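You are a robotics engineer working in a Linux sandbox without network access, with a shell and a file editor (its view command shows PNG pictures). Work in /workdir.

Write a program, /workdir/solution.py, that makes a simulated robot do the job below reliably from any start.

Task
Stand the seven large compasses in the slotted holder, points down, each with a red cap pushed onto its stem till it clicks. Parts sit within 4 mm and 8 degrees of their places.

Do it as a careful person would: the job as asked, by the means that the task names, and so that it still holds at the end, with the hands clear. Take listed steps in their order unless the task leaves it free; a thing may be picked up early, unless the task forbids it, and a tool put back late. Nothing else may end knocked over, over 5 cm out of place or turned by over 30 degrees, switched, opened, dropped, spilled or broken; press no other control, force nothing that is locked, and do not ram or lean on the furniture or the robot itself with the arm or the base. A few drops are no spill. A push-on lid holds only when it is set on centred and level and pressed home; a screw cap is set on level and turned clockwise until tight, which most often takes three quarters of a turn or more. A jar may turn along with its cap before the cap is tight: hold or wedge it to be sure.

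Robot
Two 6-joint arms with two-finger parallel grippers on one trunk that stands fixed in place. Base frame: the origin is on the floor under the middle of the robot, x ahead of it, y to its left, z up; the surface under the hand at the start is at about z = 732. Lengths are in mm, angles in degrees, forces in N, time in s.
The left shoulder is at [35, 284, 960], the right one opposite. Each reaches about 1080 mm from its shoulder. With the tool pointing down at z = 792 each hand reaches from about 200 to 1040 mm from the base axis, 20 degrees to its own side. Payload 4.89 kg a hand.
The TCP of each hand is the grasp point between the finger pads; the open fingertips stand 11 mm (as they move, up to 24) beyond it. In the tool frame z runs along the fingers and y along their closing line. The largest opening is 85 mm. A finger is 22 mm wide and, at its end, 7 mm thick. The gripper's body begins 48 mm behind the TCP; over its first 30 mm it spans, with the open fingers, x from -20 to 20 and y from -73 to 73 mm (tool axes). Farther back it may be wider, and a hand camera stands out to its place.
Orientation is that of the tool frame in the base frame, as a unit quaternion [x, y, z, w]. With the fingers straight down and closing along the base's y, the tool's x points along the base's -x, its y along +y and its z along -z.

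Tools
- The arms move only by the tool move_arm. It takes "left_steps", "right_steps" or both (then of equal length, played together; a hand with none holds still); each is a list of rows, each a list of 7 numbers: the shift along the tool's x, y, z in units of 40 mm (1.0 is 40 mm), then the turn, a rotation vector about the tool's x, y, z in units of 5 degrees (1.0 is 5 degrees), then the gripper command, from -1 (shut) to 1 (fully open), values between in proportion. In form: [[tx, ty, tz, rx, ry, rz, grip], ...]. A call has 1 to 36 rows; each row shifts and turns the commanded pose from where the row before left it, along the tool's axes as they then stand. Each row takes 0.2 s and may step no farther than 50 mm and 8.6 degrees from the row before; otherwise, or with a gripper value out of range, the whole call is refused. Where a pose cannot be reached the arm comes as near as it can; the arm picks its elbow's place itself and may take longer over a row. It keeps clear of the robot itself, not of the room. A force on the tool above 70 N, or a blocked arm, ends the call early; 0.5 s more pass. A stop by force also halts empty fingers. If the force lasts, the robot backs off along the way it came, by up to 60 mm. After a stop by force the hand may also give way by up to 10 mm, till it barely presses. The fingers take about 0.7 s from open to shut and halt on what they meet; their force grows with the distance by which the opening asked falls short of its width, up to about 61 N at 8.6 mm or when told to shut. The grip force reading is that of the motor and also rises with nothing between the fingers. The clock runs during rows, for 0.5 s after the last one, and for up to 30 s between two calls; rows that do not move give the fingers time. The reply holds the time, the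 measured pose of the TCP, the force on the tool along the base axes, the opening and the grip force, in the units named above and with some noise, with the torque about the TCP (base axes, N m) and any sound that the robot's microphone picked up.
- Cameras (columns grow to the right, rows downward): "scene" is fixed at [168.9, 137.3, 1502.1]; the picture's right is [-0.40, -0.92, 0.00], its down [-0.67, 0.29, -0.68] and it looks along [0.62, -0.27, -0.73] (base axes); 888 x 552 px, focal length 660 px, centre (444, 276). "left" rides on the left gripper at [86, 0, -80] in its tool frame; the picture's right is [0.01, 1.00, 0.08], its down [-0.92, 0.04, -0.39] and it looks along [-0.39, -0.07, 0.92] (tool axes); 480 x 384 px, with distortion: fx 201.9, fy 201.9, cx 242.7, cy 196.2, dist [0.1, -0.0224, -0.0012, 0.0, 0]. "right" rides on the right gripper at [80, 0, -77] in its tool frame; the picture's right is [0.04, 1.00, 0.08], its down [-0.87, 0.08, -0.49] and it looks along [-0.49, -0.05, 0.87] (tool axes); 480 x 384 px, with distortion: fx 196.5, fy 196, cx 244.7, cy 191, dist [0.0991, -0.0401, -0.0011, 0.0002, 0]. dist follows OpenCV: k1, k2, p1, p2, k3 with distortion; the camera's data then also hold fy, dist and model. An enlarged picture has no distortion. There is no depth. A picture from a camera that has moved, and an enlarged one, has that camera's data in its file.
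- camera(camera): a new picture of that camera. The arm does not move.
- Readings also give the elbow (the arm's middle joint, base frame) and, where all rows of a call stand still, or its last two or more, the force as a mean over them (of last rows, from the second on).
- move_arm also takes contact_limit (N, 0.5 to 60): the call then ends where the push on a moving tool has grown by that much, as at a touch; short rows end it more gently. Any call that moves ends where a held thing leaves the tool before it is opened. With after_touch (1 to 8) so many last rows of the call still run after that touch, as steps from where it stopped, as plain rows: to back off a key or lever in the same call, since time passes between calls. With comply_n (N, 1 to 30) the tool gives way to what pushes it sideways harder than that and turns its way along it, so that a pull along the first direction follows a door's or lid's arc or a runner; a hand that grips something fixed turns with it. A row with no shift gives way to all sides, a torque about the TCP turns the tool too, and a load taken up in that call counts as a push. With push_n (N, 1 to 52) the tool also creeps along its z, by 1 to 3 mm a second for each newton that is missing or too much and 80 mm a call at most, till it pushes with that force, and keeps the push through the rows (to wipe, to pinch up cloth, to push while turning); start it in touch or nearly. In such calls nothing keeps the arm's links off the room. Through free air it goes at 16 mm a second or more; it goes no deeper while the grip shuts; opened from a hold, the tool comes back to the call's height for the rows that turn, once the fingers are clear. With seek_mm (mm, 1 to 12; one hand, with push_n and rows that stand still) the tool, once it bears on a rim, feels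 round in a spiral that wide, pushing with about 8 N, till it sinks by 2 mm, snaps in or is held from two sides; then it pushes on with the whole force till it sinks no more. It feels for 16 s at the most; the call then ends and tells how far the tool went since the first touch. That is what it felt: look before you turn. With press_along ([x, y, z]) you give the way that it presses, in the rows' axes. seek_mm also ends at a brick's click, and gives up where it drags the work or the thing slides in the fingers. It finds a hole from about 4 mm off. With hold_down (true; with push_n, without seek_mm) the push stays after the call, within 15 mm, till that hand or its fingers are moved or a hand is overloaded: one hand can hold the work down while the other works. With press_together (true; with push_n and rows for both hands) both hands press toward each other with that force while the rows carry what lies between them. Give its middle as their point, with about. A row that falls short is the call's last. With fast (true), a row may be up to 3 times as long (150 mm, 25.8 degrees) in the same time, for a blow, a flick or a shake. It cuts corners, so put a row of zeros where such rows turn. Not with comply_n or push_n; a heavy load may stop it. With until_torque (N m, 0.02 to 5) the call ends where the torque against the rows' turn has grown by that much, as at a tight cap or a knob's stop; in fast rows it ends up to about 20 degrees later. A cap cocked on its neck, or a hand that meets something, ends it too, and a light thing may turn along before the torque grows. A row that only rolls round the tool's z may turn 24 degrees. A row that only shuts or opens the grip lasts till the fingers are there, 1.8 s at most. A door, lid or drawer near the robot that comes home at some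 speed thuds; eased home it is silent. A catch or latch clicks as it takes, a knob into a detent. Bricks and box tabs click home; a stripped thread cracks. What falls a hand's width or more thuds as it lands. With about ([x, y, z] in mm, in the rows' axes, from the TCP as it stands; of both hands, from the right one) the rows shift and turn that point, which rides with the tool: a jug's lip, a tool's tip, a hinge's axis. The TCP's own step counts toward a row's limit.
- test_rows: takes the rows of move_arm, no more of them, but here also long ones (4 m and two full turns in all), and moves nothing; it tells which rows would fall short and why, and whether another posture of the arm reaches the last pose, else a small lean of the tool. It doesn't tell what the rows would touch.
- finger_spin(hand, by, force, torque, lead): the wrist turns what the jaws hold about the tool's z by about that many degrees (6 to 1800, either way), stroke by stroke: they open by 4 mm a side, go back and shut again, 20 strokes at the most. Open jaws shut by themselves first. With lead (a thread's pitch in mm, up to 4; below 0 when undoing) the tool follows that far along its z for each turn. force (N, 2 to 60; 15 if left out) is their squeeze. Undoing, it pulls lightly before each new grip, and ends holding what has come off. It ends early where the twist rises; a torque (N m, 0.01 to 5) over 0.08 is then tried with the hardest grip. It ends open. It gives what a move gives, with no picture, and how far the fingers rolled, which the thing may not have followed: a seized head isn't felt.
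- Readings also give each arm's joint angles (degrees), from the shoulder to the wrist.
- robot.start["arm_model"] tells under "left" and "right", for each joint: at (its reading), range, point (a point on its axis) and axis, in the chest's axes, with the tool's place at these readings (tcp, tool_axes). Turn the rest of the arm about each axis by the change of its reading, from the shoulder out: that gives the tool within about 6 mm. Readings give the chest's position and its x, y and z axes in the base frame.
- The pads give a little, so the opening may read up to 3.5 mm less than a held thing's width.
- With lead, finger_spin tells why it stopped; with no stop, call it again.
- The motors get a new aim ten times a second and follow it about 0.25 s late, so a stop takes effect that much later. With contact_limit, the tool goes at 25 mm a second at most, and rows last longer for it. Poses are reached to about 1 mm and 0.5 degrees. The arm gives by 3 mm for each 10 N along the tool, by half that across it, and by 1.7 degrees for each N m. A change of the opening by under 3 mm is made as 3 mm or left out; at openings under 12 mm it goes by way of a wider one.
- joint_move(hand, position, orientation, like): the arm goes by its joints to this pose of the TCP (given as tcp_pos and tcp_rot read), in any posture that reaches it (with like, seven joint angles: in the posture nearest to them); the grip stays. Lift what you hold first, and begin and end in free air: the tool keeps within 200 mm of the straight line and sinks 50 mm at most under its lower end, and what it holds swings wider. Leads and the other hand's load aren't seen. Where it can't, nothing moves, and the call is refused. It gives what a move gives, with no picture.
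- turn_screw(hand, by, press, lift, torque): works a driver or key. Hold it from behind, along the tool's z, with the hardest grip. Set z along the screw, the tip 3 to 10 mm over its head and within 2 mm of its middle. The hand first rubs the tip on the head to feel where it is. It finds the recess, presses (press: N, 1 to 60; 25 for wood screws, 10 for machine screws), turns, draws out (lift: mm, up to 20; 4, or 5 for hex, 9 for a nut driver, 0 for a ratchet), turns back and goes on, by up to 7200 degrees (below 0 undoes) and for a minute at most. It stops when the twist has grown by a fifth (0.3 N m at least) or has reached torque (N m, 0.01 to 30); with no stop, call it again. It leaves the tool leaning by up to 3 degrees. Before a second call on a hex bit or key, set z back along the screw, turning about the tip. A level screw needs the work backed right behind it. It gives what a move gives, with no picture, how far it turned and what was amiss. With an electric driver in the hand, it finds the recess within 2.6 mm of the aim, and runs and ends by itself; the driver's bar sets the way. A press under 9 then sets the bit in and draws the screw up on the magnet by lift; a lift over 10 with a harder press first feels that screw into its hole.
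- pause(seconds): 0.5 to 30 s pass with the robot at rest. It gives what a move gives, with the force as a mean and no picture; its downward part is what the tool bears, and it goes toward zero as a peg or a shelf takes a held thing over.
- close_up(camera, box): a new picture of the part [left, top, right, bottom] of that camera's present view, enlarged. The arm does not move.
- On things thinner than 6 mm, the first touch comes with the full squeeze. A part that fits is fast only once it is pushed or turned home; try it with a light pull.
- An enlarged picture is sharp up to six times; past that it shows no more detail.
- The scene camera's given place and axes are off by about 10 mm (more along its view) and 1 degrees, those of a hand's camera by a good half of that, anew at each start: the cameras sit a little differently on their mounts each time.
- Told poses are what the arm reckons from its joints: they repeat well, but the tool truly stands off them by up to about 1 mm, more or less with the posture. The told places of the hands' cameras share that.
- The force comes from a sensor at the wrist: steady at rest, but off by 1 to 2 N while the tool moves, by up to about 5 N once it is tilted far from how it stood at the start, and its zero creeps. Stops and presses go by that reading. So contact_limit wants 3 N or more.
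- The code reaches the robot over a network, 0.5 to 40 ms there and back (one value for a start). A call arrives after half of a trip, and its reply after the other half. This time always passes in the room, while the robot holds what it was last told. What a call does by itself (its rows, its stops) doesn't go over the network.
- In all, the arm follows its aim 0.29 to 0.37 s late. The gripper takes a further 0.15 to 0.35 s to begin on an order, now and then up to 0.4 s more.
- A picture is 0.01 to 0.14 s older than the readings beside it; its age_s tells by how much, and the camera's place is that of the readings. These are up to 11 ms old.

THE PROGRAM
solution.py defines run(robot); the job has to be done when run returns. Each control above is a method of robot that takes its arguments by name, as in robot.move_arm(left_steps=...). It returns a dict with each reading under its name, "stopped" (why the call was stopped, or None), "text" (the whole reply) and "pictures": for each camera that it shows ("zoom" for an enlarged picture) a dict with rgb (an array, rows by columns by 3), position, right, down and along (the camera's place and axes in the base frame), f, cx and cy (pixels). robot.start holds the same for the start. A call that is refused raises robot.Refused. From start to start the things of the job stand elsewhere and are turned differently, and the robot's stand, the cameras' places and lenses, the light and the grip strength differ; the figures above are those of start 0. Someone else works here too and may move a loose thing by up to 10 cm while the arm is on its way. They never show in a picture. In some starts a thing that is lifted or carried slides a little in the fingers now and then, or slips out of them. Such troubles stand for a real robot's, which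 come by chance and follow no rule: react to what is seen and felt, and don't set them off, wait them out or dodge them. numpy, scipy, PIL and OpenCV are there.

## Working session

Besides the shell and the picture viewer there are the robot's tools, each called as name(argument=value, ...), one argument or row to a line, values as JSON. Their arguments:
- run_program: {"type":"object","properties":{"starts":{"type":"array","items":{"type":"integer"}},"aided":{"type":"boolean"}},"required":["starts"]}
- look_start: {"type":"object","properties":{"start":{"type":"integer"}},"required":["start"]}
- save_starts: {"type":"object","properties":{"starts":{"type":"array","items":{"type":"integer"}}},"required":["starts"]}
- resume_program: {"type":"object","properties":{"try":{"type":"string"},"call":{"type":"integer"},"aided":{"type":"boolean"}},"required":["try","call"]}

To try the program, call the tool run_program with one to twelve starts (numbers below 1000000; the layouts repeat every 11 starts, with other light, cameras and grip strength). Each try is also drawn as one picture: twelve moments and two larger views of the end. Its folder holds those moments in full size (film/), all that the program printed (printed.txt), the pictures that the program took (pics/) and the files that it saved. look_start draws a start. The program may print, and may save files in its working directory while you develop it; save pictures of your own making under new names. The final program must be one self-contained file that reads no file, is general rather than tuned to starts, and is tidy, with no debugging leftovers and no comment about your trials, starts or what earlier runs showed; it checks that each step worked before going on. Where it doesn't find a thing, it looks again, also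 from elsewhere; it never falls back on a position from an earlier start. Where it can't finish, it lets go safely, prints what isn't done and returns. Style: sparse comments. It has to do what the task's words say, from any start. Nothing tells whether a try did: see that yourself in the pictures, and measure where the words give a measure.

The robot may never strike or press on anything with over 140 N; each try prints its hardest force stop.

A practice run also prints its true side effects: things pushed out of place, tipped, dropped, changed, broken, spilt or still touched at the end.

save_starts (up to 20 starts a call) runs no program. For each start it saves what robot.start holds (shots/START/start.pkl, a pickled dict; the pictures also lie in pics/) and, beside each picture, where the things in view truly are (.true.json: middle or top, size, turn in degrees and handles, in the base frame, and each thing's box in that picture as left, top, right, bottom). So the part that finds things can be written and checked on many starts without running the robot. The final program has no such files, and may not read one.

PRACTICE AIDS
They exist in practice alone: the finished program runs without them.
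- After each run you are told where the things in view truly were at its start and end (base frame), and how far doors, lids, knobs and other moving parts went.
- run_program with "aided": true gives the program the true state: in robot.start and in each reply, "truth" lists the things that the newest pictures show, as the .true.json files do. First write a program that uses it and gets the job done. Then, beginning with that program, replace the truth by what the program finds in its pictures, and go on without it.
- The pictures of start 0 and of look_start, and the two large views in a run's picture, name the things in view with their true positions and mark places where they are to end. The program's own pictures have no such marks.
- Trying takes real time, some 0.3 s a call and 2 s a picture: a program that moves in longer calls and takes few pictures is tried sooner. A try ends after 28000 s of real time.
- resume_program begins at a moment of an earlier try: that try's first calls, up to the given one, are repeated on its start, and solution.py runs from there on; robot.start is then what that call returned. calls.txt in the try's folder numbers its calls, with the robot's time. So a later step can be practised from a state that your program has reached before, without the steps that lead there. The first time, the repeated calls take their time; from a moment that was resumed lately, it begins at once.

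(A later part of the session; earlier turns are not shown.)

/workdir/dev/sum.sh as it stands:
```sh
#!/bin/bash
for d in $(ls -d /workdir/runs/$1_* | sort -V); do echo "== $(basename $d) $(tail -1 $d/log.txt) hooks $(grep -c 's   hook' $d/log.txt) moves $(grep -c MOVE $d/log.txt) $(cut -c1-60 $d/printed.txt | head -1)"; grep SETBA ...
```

run_program(
  starts=[22,23,24,25,26,29,30,31],
  aided=true,
)

```text
start 22: the program ran to its end; ended at 1205 s after 699 calls; force stops 0; side effects: none; picture: runs/032_start22/film.png
truly, at the start (base frame, mm): large compass middle [988.0, -44.0, 750.0], turned 174.0 degrees; large compass middle [948.0, -63.0, 750.0], turned -7.0 degrees; large compass middle [888.0, -60.0, 750.0], turned -171.0 degrees; large compass middle [851.0, -52.0, 750.0], turned 178.0 degrees; large compass middle [818.0, -48.0, 750.0], turned -11.0 degrees; large compass middle [773.0, -36.0, 750.0], turned 173.0 degrees; large compass middle [726.0, -48.0, 750.0], turned 177.0 degrees; red cap middle [659.0, -26.0, 736.0], turned 152.0 degrees; red cap middle [776.0, -215.0, 736.0], turned 75.0 degrees; red cap middle [449.0, -103.0, 736.0], turned -83.0 degrees; red cap middle [575.0, -223.0, 736.0], turned 111.0 degrees; red cap middle [755.0, -254.0, 742.0], turned -48.0 degrees; red cap middle [513.0, -122.0, 742.0], turned 51.0 degrees; red cap middle [431.0, -282.0, 736.0], turned 93.0 degrees; leaflet middle [752.0, -470.0, 855.0], turned -174.0 degrees; pencil leg middle [723.0, -21.0, 750.0], turned to -0.0 degrees (shut 0.0, open 60.0)
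truly, at the end (base frame, mm): large compass middle [593.0, -284.0, 822.0], turned -179.0 degrees; large compass middle [863.0, -279.0, 822.0], turned 1.0 degrees; large compass middle [819.0, -281.0, 822.0], turned -179.0 degrees; large compass middle [683.0, -282.0, 822.0], turned -180.0 degrees; large compass middle [638.0, -283.0, 822.0], turned 1.0 degrees; large compass middle [773.0, -280.0, 822.0], turned -179.0 degrees; large compass middle [729.0, -282.0, 822.0], turned -178.0 degrees; red cap middle [638.0, -283.0, 893.0], turned 40.0 degrees; red cap middle [593.0, -284.0, 893.0], turned 67.0 degrees; red cap middle [863.0, -279.0, 893.0], turned 70.0 degrees; red cap middle [683.0, -282.0, 893.0], turned 66.0 degrees; red cap middle [773.0, -280.0, 893.0], turned 106.0 degrees; red cap middle [819.0, -281.0, 893.0], turned 79.0 degrees; red cap middle [729.0, -282.0, 893.0], turned 79.0 degrees; pencil leg middle [678.0, -282.0, 795.0], turned to 0.0 degrees (shut 0.0, open 60.0); pencil leg middle [724.0, -282.0, 795.0], turned to 0.1 degrees (shut 0.0, open 60.0)
truly, parts that move: pencil leg turns from 0 (shut) to 60 (open) degrees: -0 at the start, -0 to 0.1 on the way, 0 at the end; pencil leg turns from 0 (shut) to 60 (open) degrees: -0 at the start, -0 to -0 on the way, -0 at the end; pencil leg turns from 0 (shut) to 60 (open) degrees: 0 at the start, 0 to 0 on the way, 0 at the end; pencil leg turns from 0 (shut) to 60 (open) degrees: -0 at the start, -0 to -0 on the way, -0 at the end; pencil leg turns from 0 (shut) to 60 (open) degrees: 0 at the start, 0 to 0 on the way, 0 at the end; pencil leg turns from 0 (shut) to 60 (open) degrees: -0 at the start, -0 to -0 on the way, 0 at the end; pencil leg turns from 0 (shut) to 60 (open) degrees: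 0 at the start, 0 to 0 on the way, 0 at the end; pencil leg turns from 0 (shut) to 60 (open) degrees: 0 at the start, 0 to 0 on the way, 0 at the end
Done: seven compasses stand in the holder, each with its cap clicked on.

start 23: the program ran to its end; ended at 1232 s after 788 calls; force stops 0; side effects: none; picture: runs/032_start23/film.png
truly, at the start (base frame, mm): large compass middle [727.0, 326.0, 740.0], turned -79.0 degrees; large compass middle [740.0, 264.0, 740.0], turned 99.0 degrees; large compass middle [727.0, 225.0, 740.0], turned -85.0 degrees; large compass middle [727.0, 187.0, 740.0], turned -99.0 degrees; large compass middle [728.0, 148.0, 740.0], turned 77.0 degrees; large compass middle [695.0, 100.0, 740.0], turned -86.0 degrees; large compass middle [724.0, 58.0, 740.0], turned -98.0 degrees; red cap middle [664.0, -270.0, 725.0], turned 81.0 degrees; red cap middle [791.0, -315.0, 725.0], turned -69.0 degrees; red cap middle [669.0, -156.0, 725.0], turned -34.0 degrees; red cap middle [828.0, -76.0, 725.0], turned 54.0 degrees; red cap middle [773.0, -242.0, 731.0], turned 44.0 degrees; red cap middle [752.0, -17.0, 725.0], turned -117.0 degrees; red cap middle [690.0, -117.0, 731.0], turned 90.0 degrees; pencil leg middle [702.0, 317.0, 740.0], turned to 0.0 degrees (shut 0.0, open 60.0); pencil leg middle [713.0, 265.0, 740.0], turned to 0.0 degrees (shut 0.0, open 60.0)
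truly, at the end (base frame, mm): large compass middle [895.0, -144.0, 811.0], turned -92.0 degrees; large compass middle [898.0, -54.0, 811.0], turned 88.0 degrees; large compass middle [897.0, -100.0, 811.0], turned -93.0 degrees; large compass middle [900.0, -8.0, 811.0], turned -92.0 degrees; large compass middle [906.0, 125.0, 811.0], turned 88.0 degrees; large compass middle [901.0, 37.0, 811.0], turned -92.0 degrees; large compass middle [902.0, 81.0, 811.0], turned -92.0 degrees; red cap middle [897.0, -100.0, 881.0], turned 155.0 degrees; red cap middle [898.0, -54.0, 881.0], turned -168.0 degrees; red cap middle [900.0, -8.0, 881.0], turned -160.0 degrees; red cap middle [906.0, 125.0, 881.0], turned 174.0 degrees; red cap middle [902.0, 81.0, 881.0], turned -178.0 degrees; red cap middle [901.0, 37.0, 881.0], turned -172.0 degrees; red cap middle [895.0, -144.0, 881.0], turned -137.0 degrees
truly, parts that move: pencil leg turns from 0 (shut) to 60 (open) degrees: 0 at the start, 0 to 0 on the way, 0 at the end; pencil leg turns from 0 (shut) to 60 (open) degrees: 0 at the start, 0 to 0 on the way, 0 at the end; pencil leg turns from 0 (shut) to 60 (open) degrees: 0 at the start, 0 to 0 on the way, -0 at the end; pencil leg turns from 0 (shut) to 60 (open) degrees: 0 at the start, 0 to 0 on the way, 0 at the end; pencil leg turns from 0 (shut) to 60 (open) degrees: 0 at the start, 0 to 0 on the way, 0 at the end; pencil leg turns from 0 (shut) to 60 (open) degrees: 0 at the start, 0 to 0 on the way, 0 at the end; pencil leg turns from 0 (shut) to 60 (open) degrees: 0 at the start, 0 to 0 on the way, 0 at the end; pencil leg turns from 0 (shut) to 60 (open) degrees: 0 at the start, 0 to 0 on the way, 0 at the end
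Done: seven compasses stand in the holder, each with its cap clicked on.

start 24: the program ran to its end; ended at 1255 s after 740 calls; force stops 0; side effects: none; picture: runs/032_start24/film.png
truly, at the start (base frame, mm): large compass middle [1015.0, -57.0, 757.0], turned 175.0 degrees; large compass middle [984.0, -38.0, 757.0], turned -17.0 degrees; large compass middle [935.0, -41.0, 757.0], turned 164.0 degrees; large compass middle [899.0, -27.0, 757.0], turned 167.0 degrees; large compass middle [867.0, -9.0, 757.0], turned -20.0 degrees; large compass middle [827.0, 5.0, 757.0], turned 163.0 degrees; large compass middle [788.0, 17.0, 757.0], turned 161.0 degrees; red cap middle [617.0, -81.0, 741.0], turned 130.0 degrees; red cap middle [511.0, -251.0, 741.0], turned -8.0 degrees; red cap middle [708.0, -141.0, 741.0], turned -104.0 degrees; red cap middle [523.0, -20.0, 741.0], turned -27.0 degrees; red cap middle [699.0, -121.0, 741.0], turned 131.0 degrees; red cap middle [590.0, -132.0, 741.0], turned 97.0 degrees; red cap middle [650.0, -119.0, 741.0], turned -58.0 degrees; peg board middle [641.0, 39.0, 742.0], turned 21.0 degrees; pencil leg middle [793.0, 44.0, 757.0], turned to 0.0 degrees (shut 0.0, open 60.0)
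truly, at the end (base frame, mm): large compass middle [753.0, -191.0, 827.0], turned -174.0 degrees; large compass middle [888.0, -176.0, 827.0], turned 7.0 degrees; large compass middle [844.0, -181.0, 827.0], turned -174.0 degrees; large compass middle [799.0, -186.0, 827.0], turned -173.0 degrees; large compass middle [709.0, -196.0, 827.0], turned 5.0 degrees; large compass middle [665.0, -201.0, 827.0], turned -175.0 degrees; large compass middle [620.0, -206.0, 827.0], turned -173.0 degrees; red cap middle [753.0, -191.0, 897.0], turned 84.0 degrees; red cap middle [799.0, -186.0, 897.0], turned 113.0 degrees; red cap middle [888.0, -176.0, 897.0], turned 167.0 degrees; red cap middle [665.0, -201.0, 897.0], turned 72.0 degrees; red cap middle [620.0, -206.0, 897.0], turned 168.0 degrees; red cap middle [709.0, -196.0, 897.0], turned 73.0 degrees; red cap middle [844.0, -181.0, 897.0], turned 122.0 degrees; pencil leg middle [616.0, -206.0, 800.0], turned to 0.1 degrees (shut 0.0, open 60.0); pencil leg middle [661.0, -202.0, 800.0], turned to 0.0 degrees (shut 0.0, open 60.0)
truly, parts that move: pencil leg turns from 0 (shut) to 60 (open) degrees: 0 at the start, 0 to 0.2 on the way, 0 at the end; pencil leg turns from 0 (shut) to 60 (open) degrees: 0 at the start, 0 to 0 on the way, 0 at the end; pencil leg turns from 0 (shut) to 60 (open) degrees: -0 at the start, -0 to -0 on the way, 0 at the end; pencil leg turns from 0 (shut) to 60 (open) degrees: 0 at the start, 0 to 0 on the way, 0 at the end; pencil leg turns from 0 (shut) to 60 (open) degrees: 0 at the start, 0 to 0 on the way, 0 at the end; pencil leg turns from 0 (shut) to 60 (open) degrees: 0 at the start, 0 to 0 on the way, 0 at the end; pencil leg turns from 0 (shut) to 60 (open) degrees: 0 at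 the start, 0 to 0 on the way, 0 at the end; pencil leg turns from 0 (shut) to 60 (open) degrees: 0 at the start, 0 to 0 on the way, 0 at the end
Done: seven compasses stand in the holder, each with its cap clicked on.

start 25: the program ran to its end; ended at 1426 s after 772 calls; force stops 0; side effects: none; picture: runs/032_start25/film.png
truly, at the start (base frame, mm): large compass middle [1068.0, -266.0, 759.0], turned 162.0 degrees; large compass middle [1014.0, -238.0, 758.0], turned -5.0 degrees; large compass middle [974.0, -253.0, 759.0], turned 172.0 degrees; large compass middle [936.0, -248.0, 759.0], turned 164.0 degrees; large compass middle [887.0, -227.0, 759.0], turned -7.0 degrees; large compass middle [836.0, -214.0, 758.0], turned 172.0 degrees; large compass middle [793.0, -217.0, 759.0], turned 168.0 degrees; red cap middle [698.0, -248.0, 744.0], turned 145.0 degrees; red cap middle [541.0, -365.0, 744.0], turned 1.0 degrees; red cap middle [617.0, -300.0, 750.0], turned -177.0 degrees; red cap middle [699.0, -144.0, 744.0], turned 105.0 degrees; red cap middle [857.0, -369.0, 744.0], turned -67.0 degrees; red cap middle [633.0, -125.0, 744.0], turned 43.0 degrees; red cap middle [560.0, -246.0, 750.0], turned 30.0 degrees; peg board middle [563.0, -273.0, 745.0], turned 172.0 degrees
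truly, at the end (base frame, mm): large compass middle [833.0, -427.0, 830.0], turned -179.0 degrees; large compass middle [876.0, -426.0, 830.0], turned 0.0 degrees; large compass middle [786.0, -427.0, 830.0], turned -179.0 degrees; large compass middle [742.0, -429.0, 830.0], turned -179.0 degrees; large compass middle [652.0, -431.0, 830.0], turned 3.0 degrees; large compass middle [607.0, -432.0, 830.0], turned -179.0 degrees; large compass middle [697.0, -430.0, 830.0], turned -180.0 degrees; red cap middle [742.0, -429.0, 900.0], turned 60.0 degrees; red cap middle [833.0, -427.0, 900.0], turned 89.0 degrees; red cap middle [652.0, -431.0, 900.0], turned 133.0 degrees; red cap middle [607.0, -432.0, 900.0], turned 112.0 degrees; red cap middle [876.0, -426.0, 900.0], turned 16.0 degrees; red cap middle [786.0, -427.0, 900.0], turned 68.0 degrees; red cap middle [697.0, -430.0, 900.0], turned 49.0 degrees; pencil leg middle [603.0, -433.0, 803.0], turned to 0.1 degrees (shut 0.0, open 60.0); peg board middle [564.0, -276.0, 745.0], turned 172.0 degrees
truly, parts that move: pencil leg turns from 0 (shut) to 60 (open) degrees: 0 at the start, 0 to 0.1 on the way, 0.1 at the end; pencil leg turns from 0 (shut) to 60 (open) degrees: 0 at the start, 0 to 0 on the way, 0 at the end; pencil leg turns from 0 (shut) to 60 (open) degrees: 0 at the start, 0 to 0 on the way, 0 at the end; pencil leg turns from 0 (shut) to 60 (open) degrees: -0 at the start, -0 to -0 on the way, -0 at the end; pencil leg turns from 0 (shut) to 60 (open) degrees: 0 at the start, 0 to 0 on the way, 0 at the end; pencil leg turns from 0 (shut) to 60 (open) degrees: 0 at the start, 0 to 0 on the way, 0 at the end; pencil leg turns from 0 (shut) to 60 (open) degrees: -0 at the start, -0 to -0 on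 the way, -0 at the end; pencil leg turns from 0 (shut) to 60 (open) degrees: 0 at the start, 0 to 0 on the way, 0 at the end
Done: seven compasses stand in the holder, each with its cap clicked on.

start 26: the program ran to its end; ended at 1179 s after 717 calls; force stops 0; side effects: none; picture: runs/032_start26/film.png
truly, at the start (base frame, mm): large compass middle [1023.0, -137.0, 756.0], turned -178.0 degrees; large compass middle [987.0, -117.0, 759.0], turned -2.0 degrees; large compass middle [951.0, -124.0, 759.0], turned 171.0 degrees; large compass middle [901.0, -115.0, 759.0], turned 179.0 degrees; large compass middle [851.0, -123.0, 759.0], turned 5.0 degrees; large compass middle [815.0, -114.0, 759.0], turned 180.0 degrees; large compass middle [768.0, -91.0, 759.0], turned -178.0 degrees; red cap middle [675.0, -36.0, 743.0], turned 9.0 degrees; red cap middle [613.0, -57.0, 743.0], turned -130.0 degrees; red cap middle [694.0, -91.0, 743.0], turned 1.0 degrees; red cap middle [527.0, -51.0, 743.0], turned 50.0 degrees; red cap middle [629.0, -257.0, 747.0], turned 122.0 degrees; red cap middle [530.0, -86.0, 743.0], turned 103.0 degrees; red cap middle [523.0, -344.0, 743.0], turned 127.0 degrees; pencil leg middle [763.0, -65.0, 759.0], turned to 0.0 degrees (shut 0.0, open 60.0); peg board middle [513.0, -153.0, 744.0], turned -178.0 degrees
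truly, at the end (base frame, mm): large compass middle [867.0, -293.0, 829.0], turned 179.0 degrees; large compass middle [778.0, -293.0, 829.0], turned -1.0 degrees; large compass middle [643.0, -292.0, 829.0], turned 179.0 degrees; large compass middle [598.0, -291.0, 829.0], turned -179.0 degrees; large compass middle [689.0, -293.0, 829.0], turned 0.0 degrees; large compass middle [732.0, -293.0, 829.0], turned 178.0 degrees; large compass middle [823.0, -292.0, 829.0], turned 179.0 degrees; red cap middle [778.0, -293.0, 900.0], turned 135.0 degrees; red cap middle [689.0, -293.0, 900.0], turned 77.0 degrees; red cap middle [598.0, -291.0, 900.0], turned 163.0 degrees; red cap middle [643.0, -292.0, 900.0], turned 60.0 degrees; red cap middle [867.0, -293.0, 900.0], turned 111.0 degrees; red cap middle [823.0, -292.0, 900.0], turned -69.0 degrees; red cap middle [732.0, -293.0, 900.0], turned 63.0 degrees; pencil leg middle [594.0, -291.0, 802.0], turned to 0.0 degrees (shut 0.0, open 60.0); pencil leg middle [638.0, -291.0, 802.0], turned to 0.0 degrees (shut 0.0, open 60.0)
truly, parts that move: pencil leg turns from 0 (shut) to 60 (open) degrees: 0 at the start, 0 to 0 on the way, 0 at the end; pencil leg turns from 0 (shut) to 60 (open) degrees: 0 at the start, 0 to 0 on the way, 0 at the end; pencil leg turns from 0 (shut) to 60 (open) degrees: 0 at the start, 0 to 0 on the way, 0 at the end; pencil leg turns from 0 (shut) to 60 (open) degrees: 0 at the start, 0 to 0 on the way, -0 at the end; pencil leg turns from 0 (shut) to 60 (open) degrees: -0 at the start, -0 to -0 on the way, -0 at the end; pencil leg turns from 0 (shut) to 60 (open) degrees: 0 at the start, 0 to 0 on the way, 0 at the end; pencil leg turns from 0 (shut) to 60 (open) degrees: -0 at the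 start, -0 to -0 on the way, -0 at the end; pencil leg turns from 0 (shut) to 60 (open) degrees: -0 at the start, -0 to -0 on the way, -0 at the end
Done: seven compasses stand in the holder, each with its cap clicked on.

start 29: the program ran to its end; ended at 231 s after 140 calls; force stops 0; side effects: none; picture: runs/032_start29/film.png
truly, at the start (base frame, mm): large compass middle [1048.0, -234.0, 752.0], turned 155.0 degrees; large compass middle [1012.0, -212.0, 752.0], turned -22.0 degrees; large compass middle [971.0, -190.0, 752.0], turned 160.0 degrees; large compass middle [929.0, -181.0, 752.0], turned 159.0 degrees; large compass middle [886.0, -178.0, 752.0], turned -15.0 degrees; large compass middle [855.0, -147.0, 752.0], turned 147.0 degrees; large compass middle [809.0, -148.0, 752.0], turned 148.0 degrees; red cap middle [676.0, -248.0, 743.0], turned 170.0 degrees; red cap middle [445.0, -132.0, 737.0], turned -71.0 degrees; red cap middle [618.0, -118.0, 737.0], turned -13.0 degrees; red cap middle [612.0, -162.0, 737.0], turned 20.0 degrees; red cap middle [717.0, -191.0, 737.0], turned 120.0 degrees; red cap middle [712.0, -58.0, 737.0], turned 20.0 degrees; red cap middle [538.0, -290.0, 743.0], turned 155.0 degrees; peg board middle [599.0, -245.0, 738.0], turned -155.0 degrees
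truly, at the end (base frame, mm): large compass middle [1048.0, -234.0, 752.0], turned 155.0 degrees; large compass middle [1012.0, -212.0, 752.0], turned -22.0 degrees; large compass middle [971.0, -190.0, 752.0], turned 160.0 degrees; large compass middle [929.0, -181.0, 752.0], turned 159.0 degrees; large compass middle [886.0, -178.0, 752.0], turned -15.0 degrees; large compass middle [855.0, -147.0, 752.0], turned 147.0 degrees; large compass middle [739.0, -359.0, 822.0], turned -169.0 degrees; red cap middle [676.0, -248.0, 743.0], turned 170.0 degrees; red cap middle [445.0, -132.0, 737.0], turned -71.0 degrees; red cap middle [618.0, -118.0, 737.0], turned -13.0 degrees; red cap middle [612.0, -162.0, 737.0], turned 20.0 degrees; red cap middle [717.0, -191.0, 737.0], turned 120.0 degrees; red cap middle [712.0, -58.0, 737.0], turned 20.0 degrees; red cap middle [538.0, -290.0, 743.0], turned 155.0 degrees; pencil leg middle [735.0, -360.0, 796.0], turned to 0.0 degrees (shut 0.0, open 60.0); peg board middle [599.0, -245.0, 738.0], turned -155.0 degrees
truly, parts that move: pencil leg turns from 0 (shut) to 60 (open) degrees: 0 at the start, 0 to 0 on the way, 0 at the end; pencil leg turns from 0 (shut) to 60 (open) degrees: 0 at the start, 0 to 0 on the way, 0 at the end; pencil leg turns from 0 (shut) to 60 (open) degrees: 0 at the start, 0 to 0 on the way, 0 at the end; pencil leg turns from 0 (shut) to 60 (open) degrees: 0 at the start, 0 to 0 on the way, 0 at the end; pencil leg turns from 0 (shut) to 60 (open) degrees: 0 at the start, 0 to 0 on the way, 0 at the end; pencil leg turns from 0 (shut) to 60 (open) degrees: 0 at the start, 0 to 0 on the way, 0 at the end; pencil leg turns from 0 (shut) to 60 (open) degrees: 0 at the start, 0 to 0 on the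 way, 0 at the end; pencil leg turns from 0 (shut) to 60 (open) degrees: 0 at the start, 0 to 0 on the way, 0 at the end
 180), (30, -25, 0), (30, -25, 180), (30, -20, 0), (30, -20, 180), (30, -15, 0), (30, -15, 180), (30, -10, 0), (30, -10, 180), (30, -5, 0), (30, -5, 180), (30, 0, 0), (30, 0, 180), (30, 5, 0), (30, 5, 180), (30, 10, 0), (30, 10, 180), (30, 15, 0), (30, 15, 180), (30, 20, 0), (30, 20, 180), (30, 25, 0), (30, 25, 180), (30, 30, 0), (30, 30, 180), (30, 35, 0), (30, 35, 180)]), pose=array([[   1.  ,   -0.06,    0.  ,  740.03],
       [   0.06,    1.  ,   -0.  , -360.69],
       [  -0.  ,    0.  ,    1.  ,  901.54],
       [   0.  ,    0.  ,    0.  ,    1.  ]]), views=[], mouth=0.0) is not in list

start 30: the program ran to its end; ended at 1242 s after 818 calls; force stops 0; side effects: none; picture: runs/032_start30/film.png
truly, at the start (base frame, mm): large compass middle [773.0, 225.0, 742.0], turned -96.0 degrees; large compass middle [743.0, 173.0, 742.0], turned 89.0 degrees; large compass middle [724.0, 141.0, 742.0], turned -97.0 degrees; large compass middle [737.0, 102.0, 742.0], turned -102.0 degrees; large compass middle [748.0, 47.0, 742.0], turned 87.0 degrees; large compass middle [726.0, -4.0, 742.0], turned -106.0 degrees; large compass middle [734.0, -52.0, 742.0], turned -99.0 degrees; red cap middle [903.0, -244.0, 726.0], turned 63.0 degrees; red cap middle [813.0, -245.0, 731.0], turned -143.0 degrees; red cap middle [869.0, -127.0, 726.0], turned 108.0 degrees; red cap middle [654.0, -293.0, 726.0], turned -102.0 degrees; red cap middle [701.0, -346.0, 726.0], turned 45.0 degrees; red cap middle [718.0, -87.0, 726.0], turned 172.0 degrees; red cap middle [795.0, -132.0, 731.0], turned 172.0 degrees; peg board middle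 [777.0, -209.0, 727.0], turned -106.0 degrees; pencil leg middle [707.0, -53.0, 742.0], turned to 0.0 degrees (shut 0.0, open 60.0)
truly, at the end (base frame, mm): large compass middle [956.0, 56.0, 812.0], turned -91.0 degrees; large compass middle [951.0, -125.0, 812.0], turned 87.0 degrees; large compass middle [953.0, -79.0, 812.0], turned -91.0 degrees; large compass middle [955.0, 10.0, 812.0], turned -92.0 degrees; large compass middle [958.0, 101.0, 812.0], turned 88.0 degrees; large compass middle [954.0, -34.0, 812.0], turned -92.0 degrees; large compass middle [949.0, -169.0, 812.0], turned -92.0 degrees; red cap middle [954.0, -34.0, 882.0], turned -160.0 degrees; red cap middle [951.0, -125.0, 882.0], turned -136.0 degrees; red cap middle [958.0, 101.0, 882.0], turned 178.0 degrees; red cap middle [955.0, 10.0, 882.0], turned -163.0 degrees; red cap middle [953.0, -79.0, 882.0], turned -62.0 degrees; red cap middle [956.0, 56.0, 882.0], turned -159.0 degrees; red cap middle [949.0, -169.0, 882.0], turned -132.0 degrees
truly, parts that move: pencil leg turns from 0 (shut) to 60 (open) degrees: 0 at the start, 0 to 0.1 on the way, 0 at the end; pencil leg turns from 0 (shut) to 60 (open) degrees: -0 at the start, -0 to -0 on the way, 0 at the end; pencil leg turns from 0 (shut) to 60 (open) degrees: 0 at the start, 0 to 0 on the way, 0 at the end; pencil leg turns from 0 (shut) to 60 (open) degrees: -0 at the start, -0 to -0 on the way, -0 at the end; pencil leg turns from 0 (shut) to 60 (open) degrees: 0 at the start, 0 to 0 on the way, 0 at the end; pencil leg turns from 0 (shut) to 60 (open) degrees: 0 at the start, 0 to 0 on the way, 0 at the end; pencil leg turns from 0 (shut) to 60 (open) degrees: 0 at the start, 0 to 0 on the way, 0 at the end; pencil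 leg turns from 0 (shut) to 60 (open) degrees: 0 at the start, 0 to 0 on the way, 0 at the end
Not done: 0 slots are empty, 0 caps are not clicked on and 1 compasses stand askew (a compass can't be reached to turn it square).

start 31: the program ran to its end; ended at 1194 s after 682 calls; force stops 0; side effects: none; picture: runs/032_start31/film.png
truly, at the start (base frame, mm): large compass middle [1014.0, -180.0, 754.0], turned 148.0 degrees; large compass middle [983.0, -169.0, 754.0], turned -42.0 degrees; large compass middle [929.0, -146.0, 754.0], turned 151.0 degrees; large compass middle [907.0, -123.0, 754.0], turned 141.0 degrees; large compass middle [855.0, -104.0, 754.0], turned -27.0 degrees; large compass middle [816.0, -75.0, 754.0], turned 146.0 degrees; large compass middle [775.0, -61.0, 754.0], turned 145.0 degrees; red cap middle [476.0, 58.0, 738.0], turned -86.0 degrees; red cap middle [573.0, -23.0, 738.0], turned 24.0 degrees; red cap middle [613.0, 94.0, 738.0], turned 57.0 degrees; red cap middle [534.0, -190.0, 738.0], turned 155.0 degrees; red cap middle [413.0, -205.0, 738.0], turned 111.0 degrees; red cap middle [505.0, 28.0, 738.0], turned 110.0 degrees; red cap middle [828.0, 34.0, 738.0], turned 148.0 degrees; leaflet middle [646.0, -423.0, 867.0], turned -175.0 degrees; peg board middle [558.0, -108.0, 739.0], turned -180.0 degrees
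truly, at the end (base frame, mm): large compass middle [844.0, -260.0, 824.0], turned -180.0 degrees; large compass middle [754.0, -260.0, 824.0], turned 1.0 degrees; large compass middle [798.0, -261.0, 824.0], turned 179.0 degrees; large compass middle [664.0, -260.0, 824.0], turned -180.0 degrees; large compass middle [618.0, -261.0, 824.0], turned -1.0 degrees; large compass middle [709.0, -261.0, 824.0], turned 179.0 degrees; large compass middle [574.0, -261.0, 824.0], turned 180.0 degrees; red cap middle [664.0, -260.0, 894.0], turned 69.0 degrees; red cap middle [798.0, -261.0, 894.0], turned 97.0 degrees; red cap middle [754.0, -260.0, 894.0], turned 98.0 degrees; red cap middle [618.0, -261.0, 894.0], turned 66.0 degrees; red cap middle [709.0, -261.0, 894.0], turned 66.0 degrees; red cap middle [844.0, -260.0, 894.0], turned 90.0 degrees; red cap middle [574.0, -261.0, 894.0], turned 159.0 degrees; leaflet middle [646.0, -423.0, 867.0], turned -175.0 degrees; pencil leg middle [659.0, -260.0, 797.0], turned to 0.0 degrees (shut 0.0, open 60.0)
truly, parts that move: pencil leg turns from 0 (shut) to 60 (open) degrees: 0 at the start, 0 to 0 on the way, 0 at the end; pencil leg turns from 0 (shut) to 60 (open) degrees: 0 at the start, 0 to 0 on the way, 0 at the end; pencil leg turns from 0 (shut) to 60 (open) degrees: 0 at the start, 0 to 0 on the way, 0 at the end; pencil leg turns from 0 (shut) to 60 (open) degrees: 0 at the start, 0 to 0.3 on the way, 0 at the end; pencil leg turns from 0 (shut) to 60 (open) degrees: 0 at the start, 0 to 0 on the way, 0 at the end; pencil leg turns from 0 (shut) to 60 (open) degrees: 0 at the start, 0 to 0 on the way, 0 at the end; pencil leg turns from 0 (shut) to 60 (open) degrees: 0 at the start, 0 to 0 on the way, 0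 at the end; pencil leg turns from 0 (shut) to 60 (open) degrees: -0 at the start, -0 to -0 on the way, -0 at the end
Done: seven compasses stand in the holder, each with its cap clicked on.
```

```bash
cd /workdir && dev/sum.sh 032 8
```

```text
== 032_start22 c699 1204s real 998 hooks 7 moves 0 Done: seven compasses stand in the holder, each with its cap
c245 415s  the place can't be reached with this hold [w bring]
c510 891s  the cap in the fingers does not show clearly [sight_cap find_held]
== 032_start23 c788 1232s real 1052 hooks 7 moves 1 Done: seven compasses stand in the holder, each with its cap
c157 237s  the place can't be reached with this hold [w bring]
c299 440s  the place can't be reached with this hold [w bring]
c412 600s  the place can't be reached with this hold [w bring]
== 032_start24 c740 1254s real 1053 hooks 9 moves 6 Done: seven compasses stand in the holder, each with its cap
== 032_start25 c772 1426s real 1238 hooks 7 moves 6 Done: seven compasses stand in the holder, each with its cap
c135 218s  the compass does not go into its slot [w stand]
== 032_start26 c717 1179s real 1036 hooks 7 moves 3 Done: seven compasses stand in the holder, each with its cap
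c185 274s  the place can't be reached with this hold [w bring]
== 032_start29 c140 230s real 293 hooks 0 moves 0  180), (30, -25, 0), (30, -25, 180), (30, -20, 0), (30, -20,
== 032_start30 c818 1242s real 1046 hooks 8 moves 1 Not done: 0 slots are empty, 0 caps are not clicked on and 1
c136 230s  the place can't be reached with this hold [w bring]
c671 1064s  a compass can't be reached to turn it square [run square_up]
c704 1109s  a compass can't be reached to turn it square [run square_up]
c731 1140s  a compass can't be reached to turn it square [run square_up]
c764 1185s  a compass can't be reached to turn it square [run square_up]
c791 1216s  a compass can't be reached to turn it square [run square_up]
== 032_start31 c682 1193s real 1001 hooks 7 moves 3 Done: seven compasses stand in the holder, each with its cap
c325 600s  the fingers met something [fit_one take]
```

```bash
cd /workdir && ls && wc -l src/* && cat build.sh && cat dev/log.py dev/full.py dev/sum.sh
```

```text
build.sh
dev
pics
runs
shots
solution.py
src
start0
   184 src/a_base.py
   312 src/b_view.py
   265 src/c1_fit.py
   142 src/c2_room.py
   146 src/d_arm.py
   323 src/e_plan.py
   757 src/f_job.py
  2129 total
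#!/bin/bash
cd /workdir; cat src/*.py dev/log.py dev/${1:-full}.py > solution.py; python -m pyflakes solution.py 2>/dev/null | head; python -c "import ast;ast.parse(open('solution.py').read())"

import time, pickle, traceback, glob, os, json
np.set_printoptions(precision=2,suppress=True,linewidth=250)
_N=[0,0,time.time(),0]
_CALLS={}; _TRUTH={}; _SNAPS=[]; _OFF=[False]
def _f(x):
    if isinstance(x,(float,np.floating)): return '%.2f'%x if abs(x)<100 else '%.0f'%x
    if isinstance(x,(list,tuple)): return '['+' '.join(_f(y) for y in x)+']'
    if isinstance(x,np.ndarray): return _f(x.tolist())
    return str(x)
def log(*a):
    if _OFF[0]: return _OFF[0]==2 or print(*[_f(x) for x in a])
    with open('log.txt','a') as f: print('c%d %ds'%(_N[0],_N[3]),*[_f(x) for x in a],file=f)
def _plain(r): return {k:v for k,v in r.items() if k not in('pictures','arm_model','text','truth')}
class Spy:
    def __init__(s,robot): s._r=robot; s.start=robot.start; s.Refused=robot.Refused; s.now=_plain(robot.start)
    def __getattr__(s,k):
        def call(**kw):
            r=getattr(s._r,k)(**kw); _N[0]+=1
            _N[3]=r.get('time_s',_N[3]); s.now.update(_plain(r))
            if r.get('truth'): _TRUTH[_N[0]]=r['truth']
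            if k in('camera','close_up'): _CALLS[_N[0]]=(k,kw.get('camera'),dict(s.now))
            extra=[l for l in r['text'].split('\n') if not l.startswith(('left','right','chest','time','taken')) and 'times; it has' not in l and 'as much as was asked' not in l]
            if extra: log('   TEXT',extra)
            return r
        return call
def keep(views,items):
    from PIL import Image
    ims=[]
    for v in views:
        im=np.clip(v.rgb*1.3,0,255).astype(np.uint8)
        for shape,T in items:
            p,n,t=outline(shape,T,v)
            for x,y in np.round(v.project(apply(T,p))).astype(int): im[y,x]=(0,255,0)
        if im.shape[0]!=384:
            im=im[84:468,204:684] if v.f[0]>3500 else cv2.resize(im,(618,384),interpolation=cv2.INTER_AREA)[:,69:549]
        ims.append(im)
    if ims and _OFF[0]!=2: Image.fromarray(np.hstack(ims)).save(('/tmp/' if _OFF[0] else '')+'k%04d.jpg'%_N[0],quality=90)
_KINDS={'compass':COMPASSES,'cap':CAPS}
def _wrap():
    f=Eye._view
    def _view(s,p):
        v=f(s,p); v.n=_N[0]; return v
    Eye._view=_view
    g=Room.furnish
    def furnish(s,h,l): s.leaflet=l; g(s,h,l)
    Room.furnish=furnish
    def snap(name):
        m=getattr(Job,name)
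        def w(j,*a):
            if not _OFF[0]:
                enc=lambda x:('arm',j.arms.index(x)) if isinstance(x,Arm) else ('kind',x.name) if isinstance(x,Kind) else ('thing',j.things.index(x)) if isinstance(x,Thing) else ('v',x)
                _SNAPS.append(copy.deepcopy(dict(name=name,n=_N[0],args=[enc(x) for x in a],now=_plain(j.arms[0].readings),cal=[(e.mount,e.white) for e in j.eyes],
                  holder=j.room.holder,leaflet=j.room.leaflet,filled=j.room.filled,capped=j.capped,clicked=j.clicked,litter=j.room.litter,tried=j.tried,
                  arms=[(x.opening,x.exit,x.held and (x.held.kind.name,x.held.pose,x.held.source)) for x in j.arms],overview=[v.n for v in j.overview],
                  things=[(t.kind.name,t.pose,[(v.n,v.shift) for v in t.views],t.mouth) for t in j.things])))
            return m(j,*a)
        setattr(Job,name,w)
    for name in 'sight_cap sight_compass glance inspect refresh identify fit_one put_down bring work cap_on stand press_home'.split(): snap(name)
_wrap()
def true_near(p,name='compass'):
    L=[t for n in sorted(_TRUTH)[-3:] for t in _TRUTH[n] if name in t['name']]
    return min(L[::-1],key=lambda t:round(norm(flat(np.array(t['centre'])-p))/10)) if L else None
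def true_yaw(job,slot):
    t=true_near(job.room.seat(slot)[:3,3]); H=job.room.holder
    return t and (t['yaw']-np.degrees(np.arctan2(H[1,0],H[0,0]))+90)%180-90
def dump(): pickle.dump(_TRUTH,open('truth.pkl','wb')); pickle.dump((_CALLS,_SNAPS,{k:v for k,v in _START[0].items() if k!='truth'}),open('snaps.pkl','wb'))
_START=[None]
def loadpic(f):
    from PIL import Image
    d=json.load(open(f[:-4]+'.json')); d['rgb']=np.array(Image.open(f).convert('RGB')); return d
class Record:
    def __init__(s,run):
        s.calls,s.snaps,s.start=pickle.load(open(f'/workdir/runs/{run}/snaps.pkl','rb'))
        fs=sorted([f for f in glob.glob(f'/workdir/runs/{run}/pics/*.png') if '/000_' not in f],key=lambda f:int(os.path.basename(f).split('_')[0]))
        s.files=dict(zip(sorted(s.calls),fs)); s.n=0
    class Refused(Exception): pass
    def close_up(s,camera,box):
        n=s.n+1
        while n in s.calls:
            if s.calls[n][1]==camera: _N[0]=n; return {'pictures':{'zoom':loadpic(s.files[n])}}
            n+=1
        raise LookupError('no picture of '+camera)
    def view(s,j,n,shift=np.zeros(3)):
        j.arms[0].readings.update(s.calls[n][2])
        v=next(e for e in j.eyes if e.name==s.calls[n][1])._view(loadpic(s.files[n])); v.n=n
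        v.screens=j.screens(v.eye); v.shift=shift; return v
    def at(s,n,name=None): return next(x for x in s.snaps if x['n']>=n and name in(None,x['name']))
    def job(s,x,robot=None,full=False):
        if robot: robot.start=s.start
        j=Job(robot or s); s.n=x['n']
        for e,(m,w) in zip(j.eyes,x['cal']): e.mount,e.white=m,w
        j.room.furnish(x['holder'],x['leaflet']); j.room.filled[:]=x['filled']; j.capped[:]=x['capped']; j.clicked[:]=x['clicked']; j.room.litter=x['litter']
        j.tried=x['tried']
        j.things=[Thing(_KINDS[k],T,[s.view(j,*v) for v in vs] if full else [],m) for k,T,vs,m in x['things']]
        if full: j.overview=[s.view(j,n) for n in x['overview']]
        for a,(o,e,h) in zip(j.arms,x['arms']): a.opening,a.exit,a.held=o,e,h and Held(_KINDS[h[0]],*h[1:])
        j.arms[0].readings.update(x['now'])
        return j,[{'arm':j.arms,'kind':_KINDS,'thing':j.things}[t][v] if t!='v' else v for t,v in x['args']]
    def play(s,x,full=False):
        j,a=s.job(x,full=full)
        try: return j,getattr(j,x['name'])(*a)
        except (Setback,LookupError,AttributeError) as e:
            if isinstance(e,AttributeError) and 'move_arm' not in str(e): raise
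            log('EXC',repr(e)); return j,e
def run(robot):
    _START[0]=robot.start
    job=Job(Spy(robot))
    try: job.run()
    except Exception: print(traceback.format_exc()[-600:]); log(traceback.format_exc())
    dump(); log('real',time.time()-_N[2])
#!/bin/bash
for d in $(ls -d /workdir/runs/$1_* | sort -V); do echo "== $(basename $d) $(tail -1 $d/log.txt) hooks $(grep -c 's   hook' $d/log.txt) moves $(grep -c MOVE $d/log.txt) $(cut -c1-60 $d/printed.txt | head -1)"; grep SETBACK $d/log.txt | sed 's/\[run.* \([a-z_]* [a-z_]*\)\]/[\1]/; s/SETBACK//' | cut -c1-130 | head -${2:-6}; done
```

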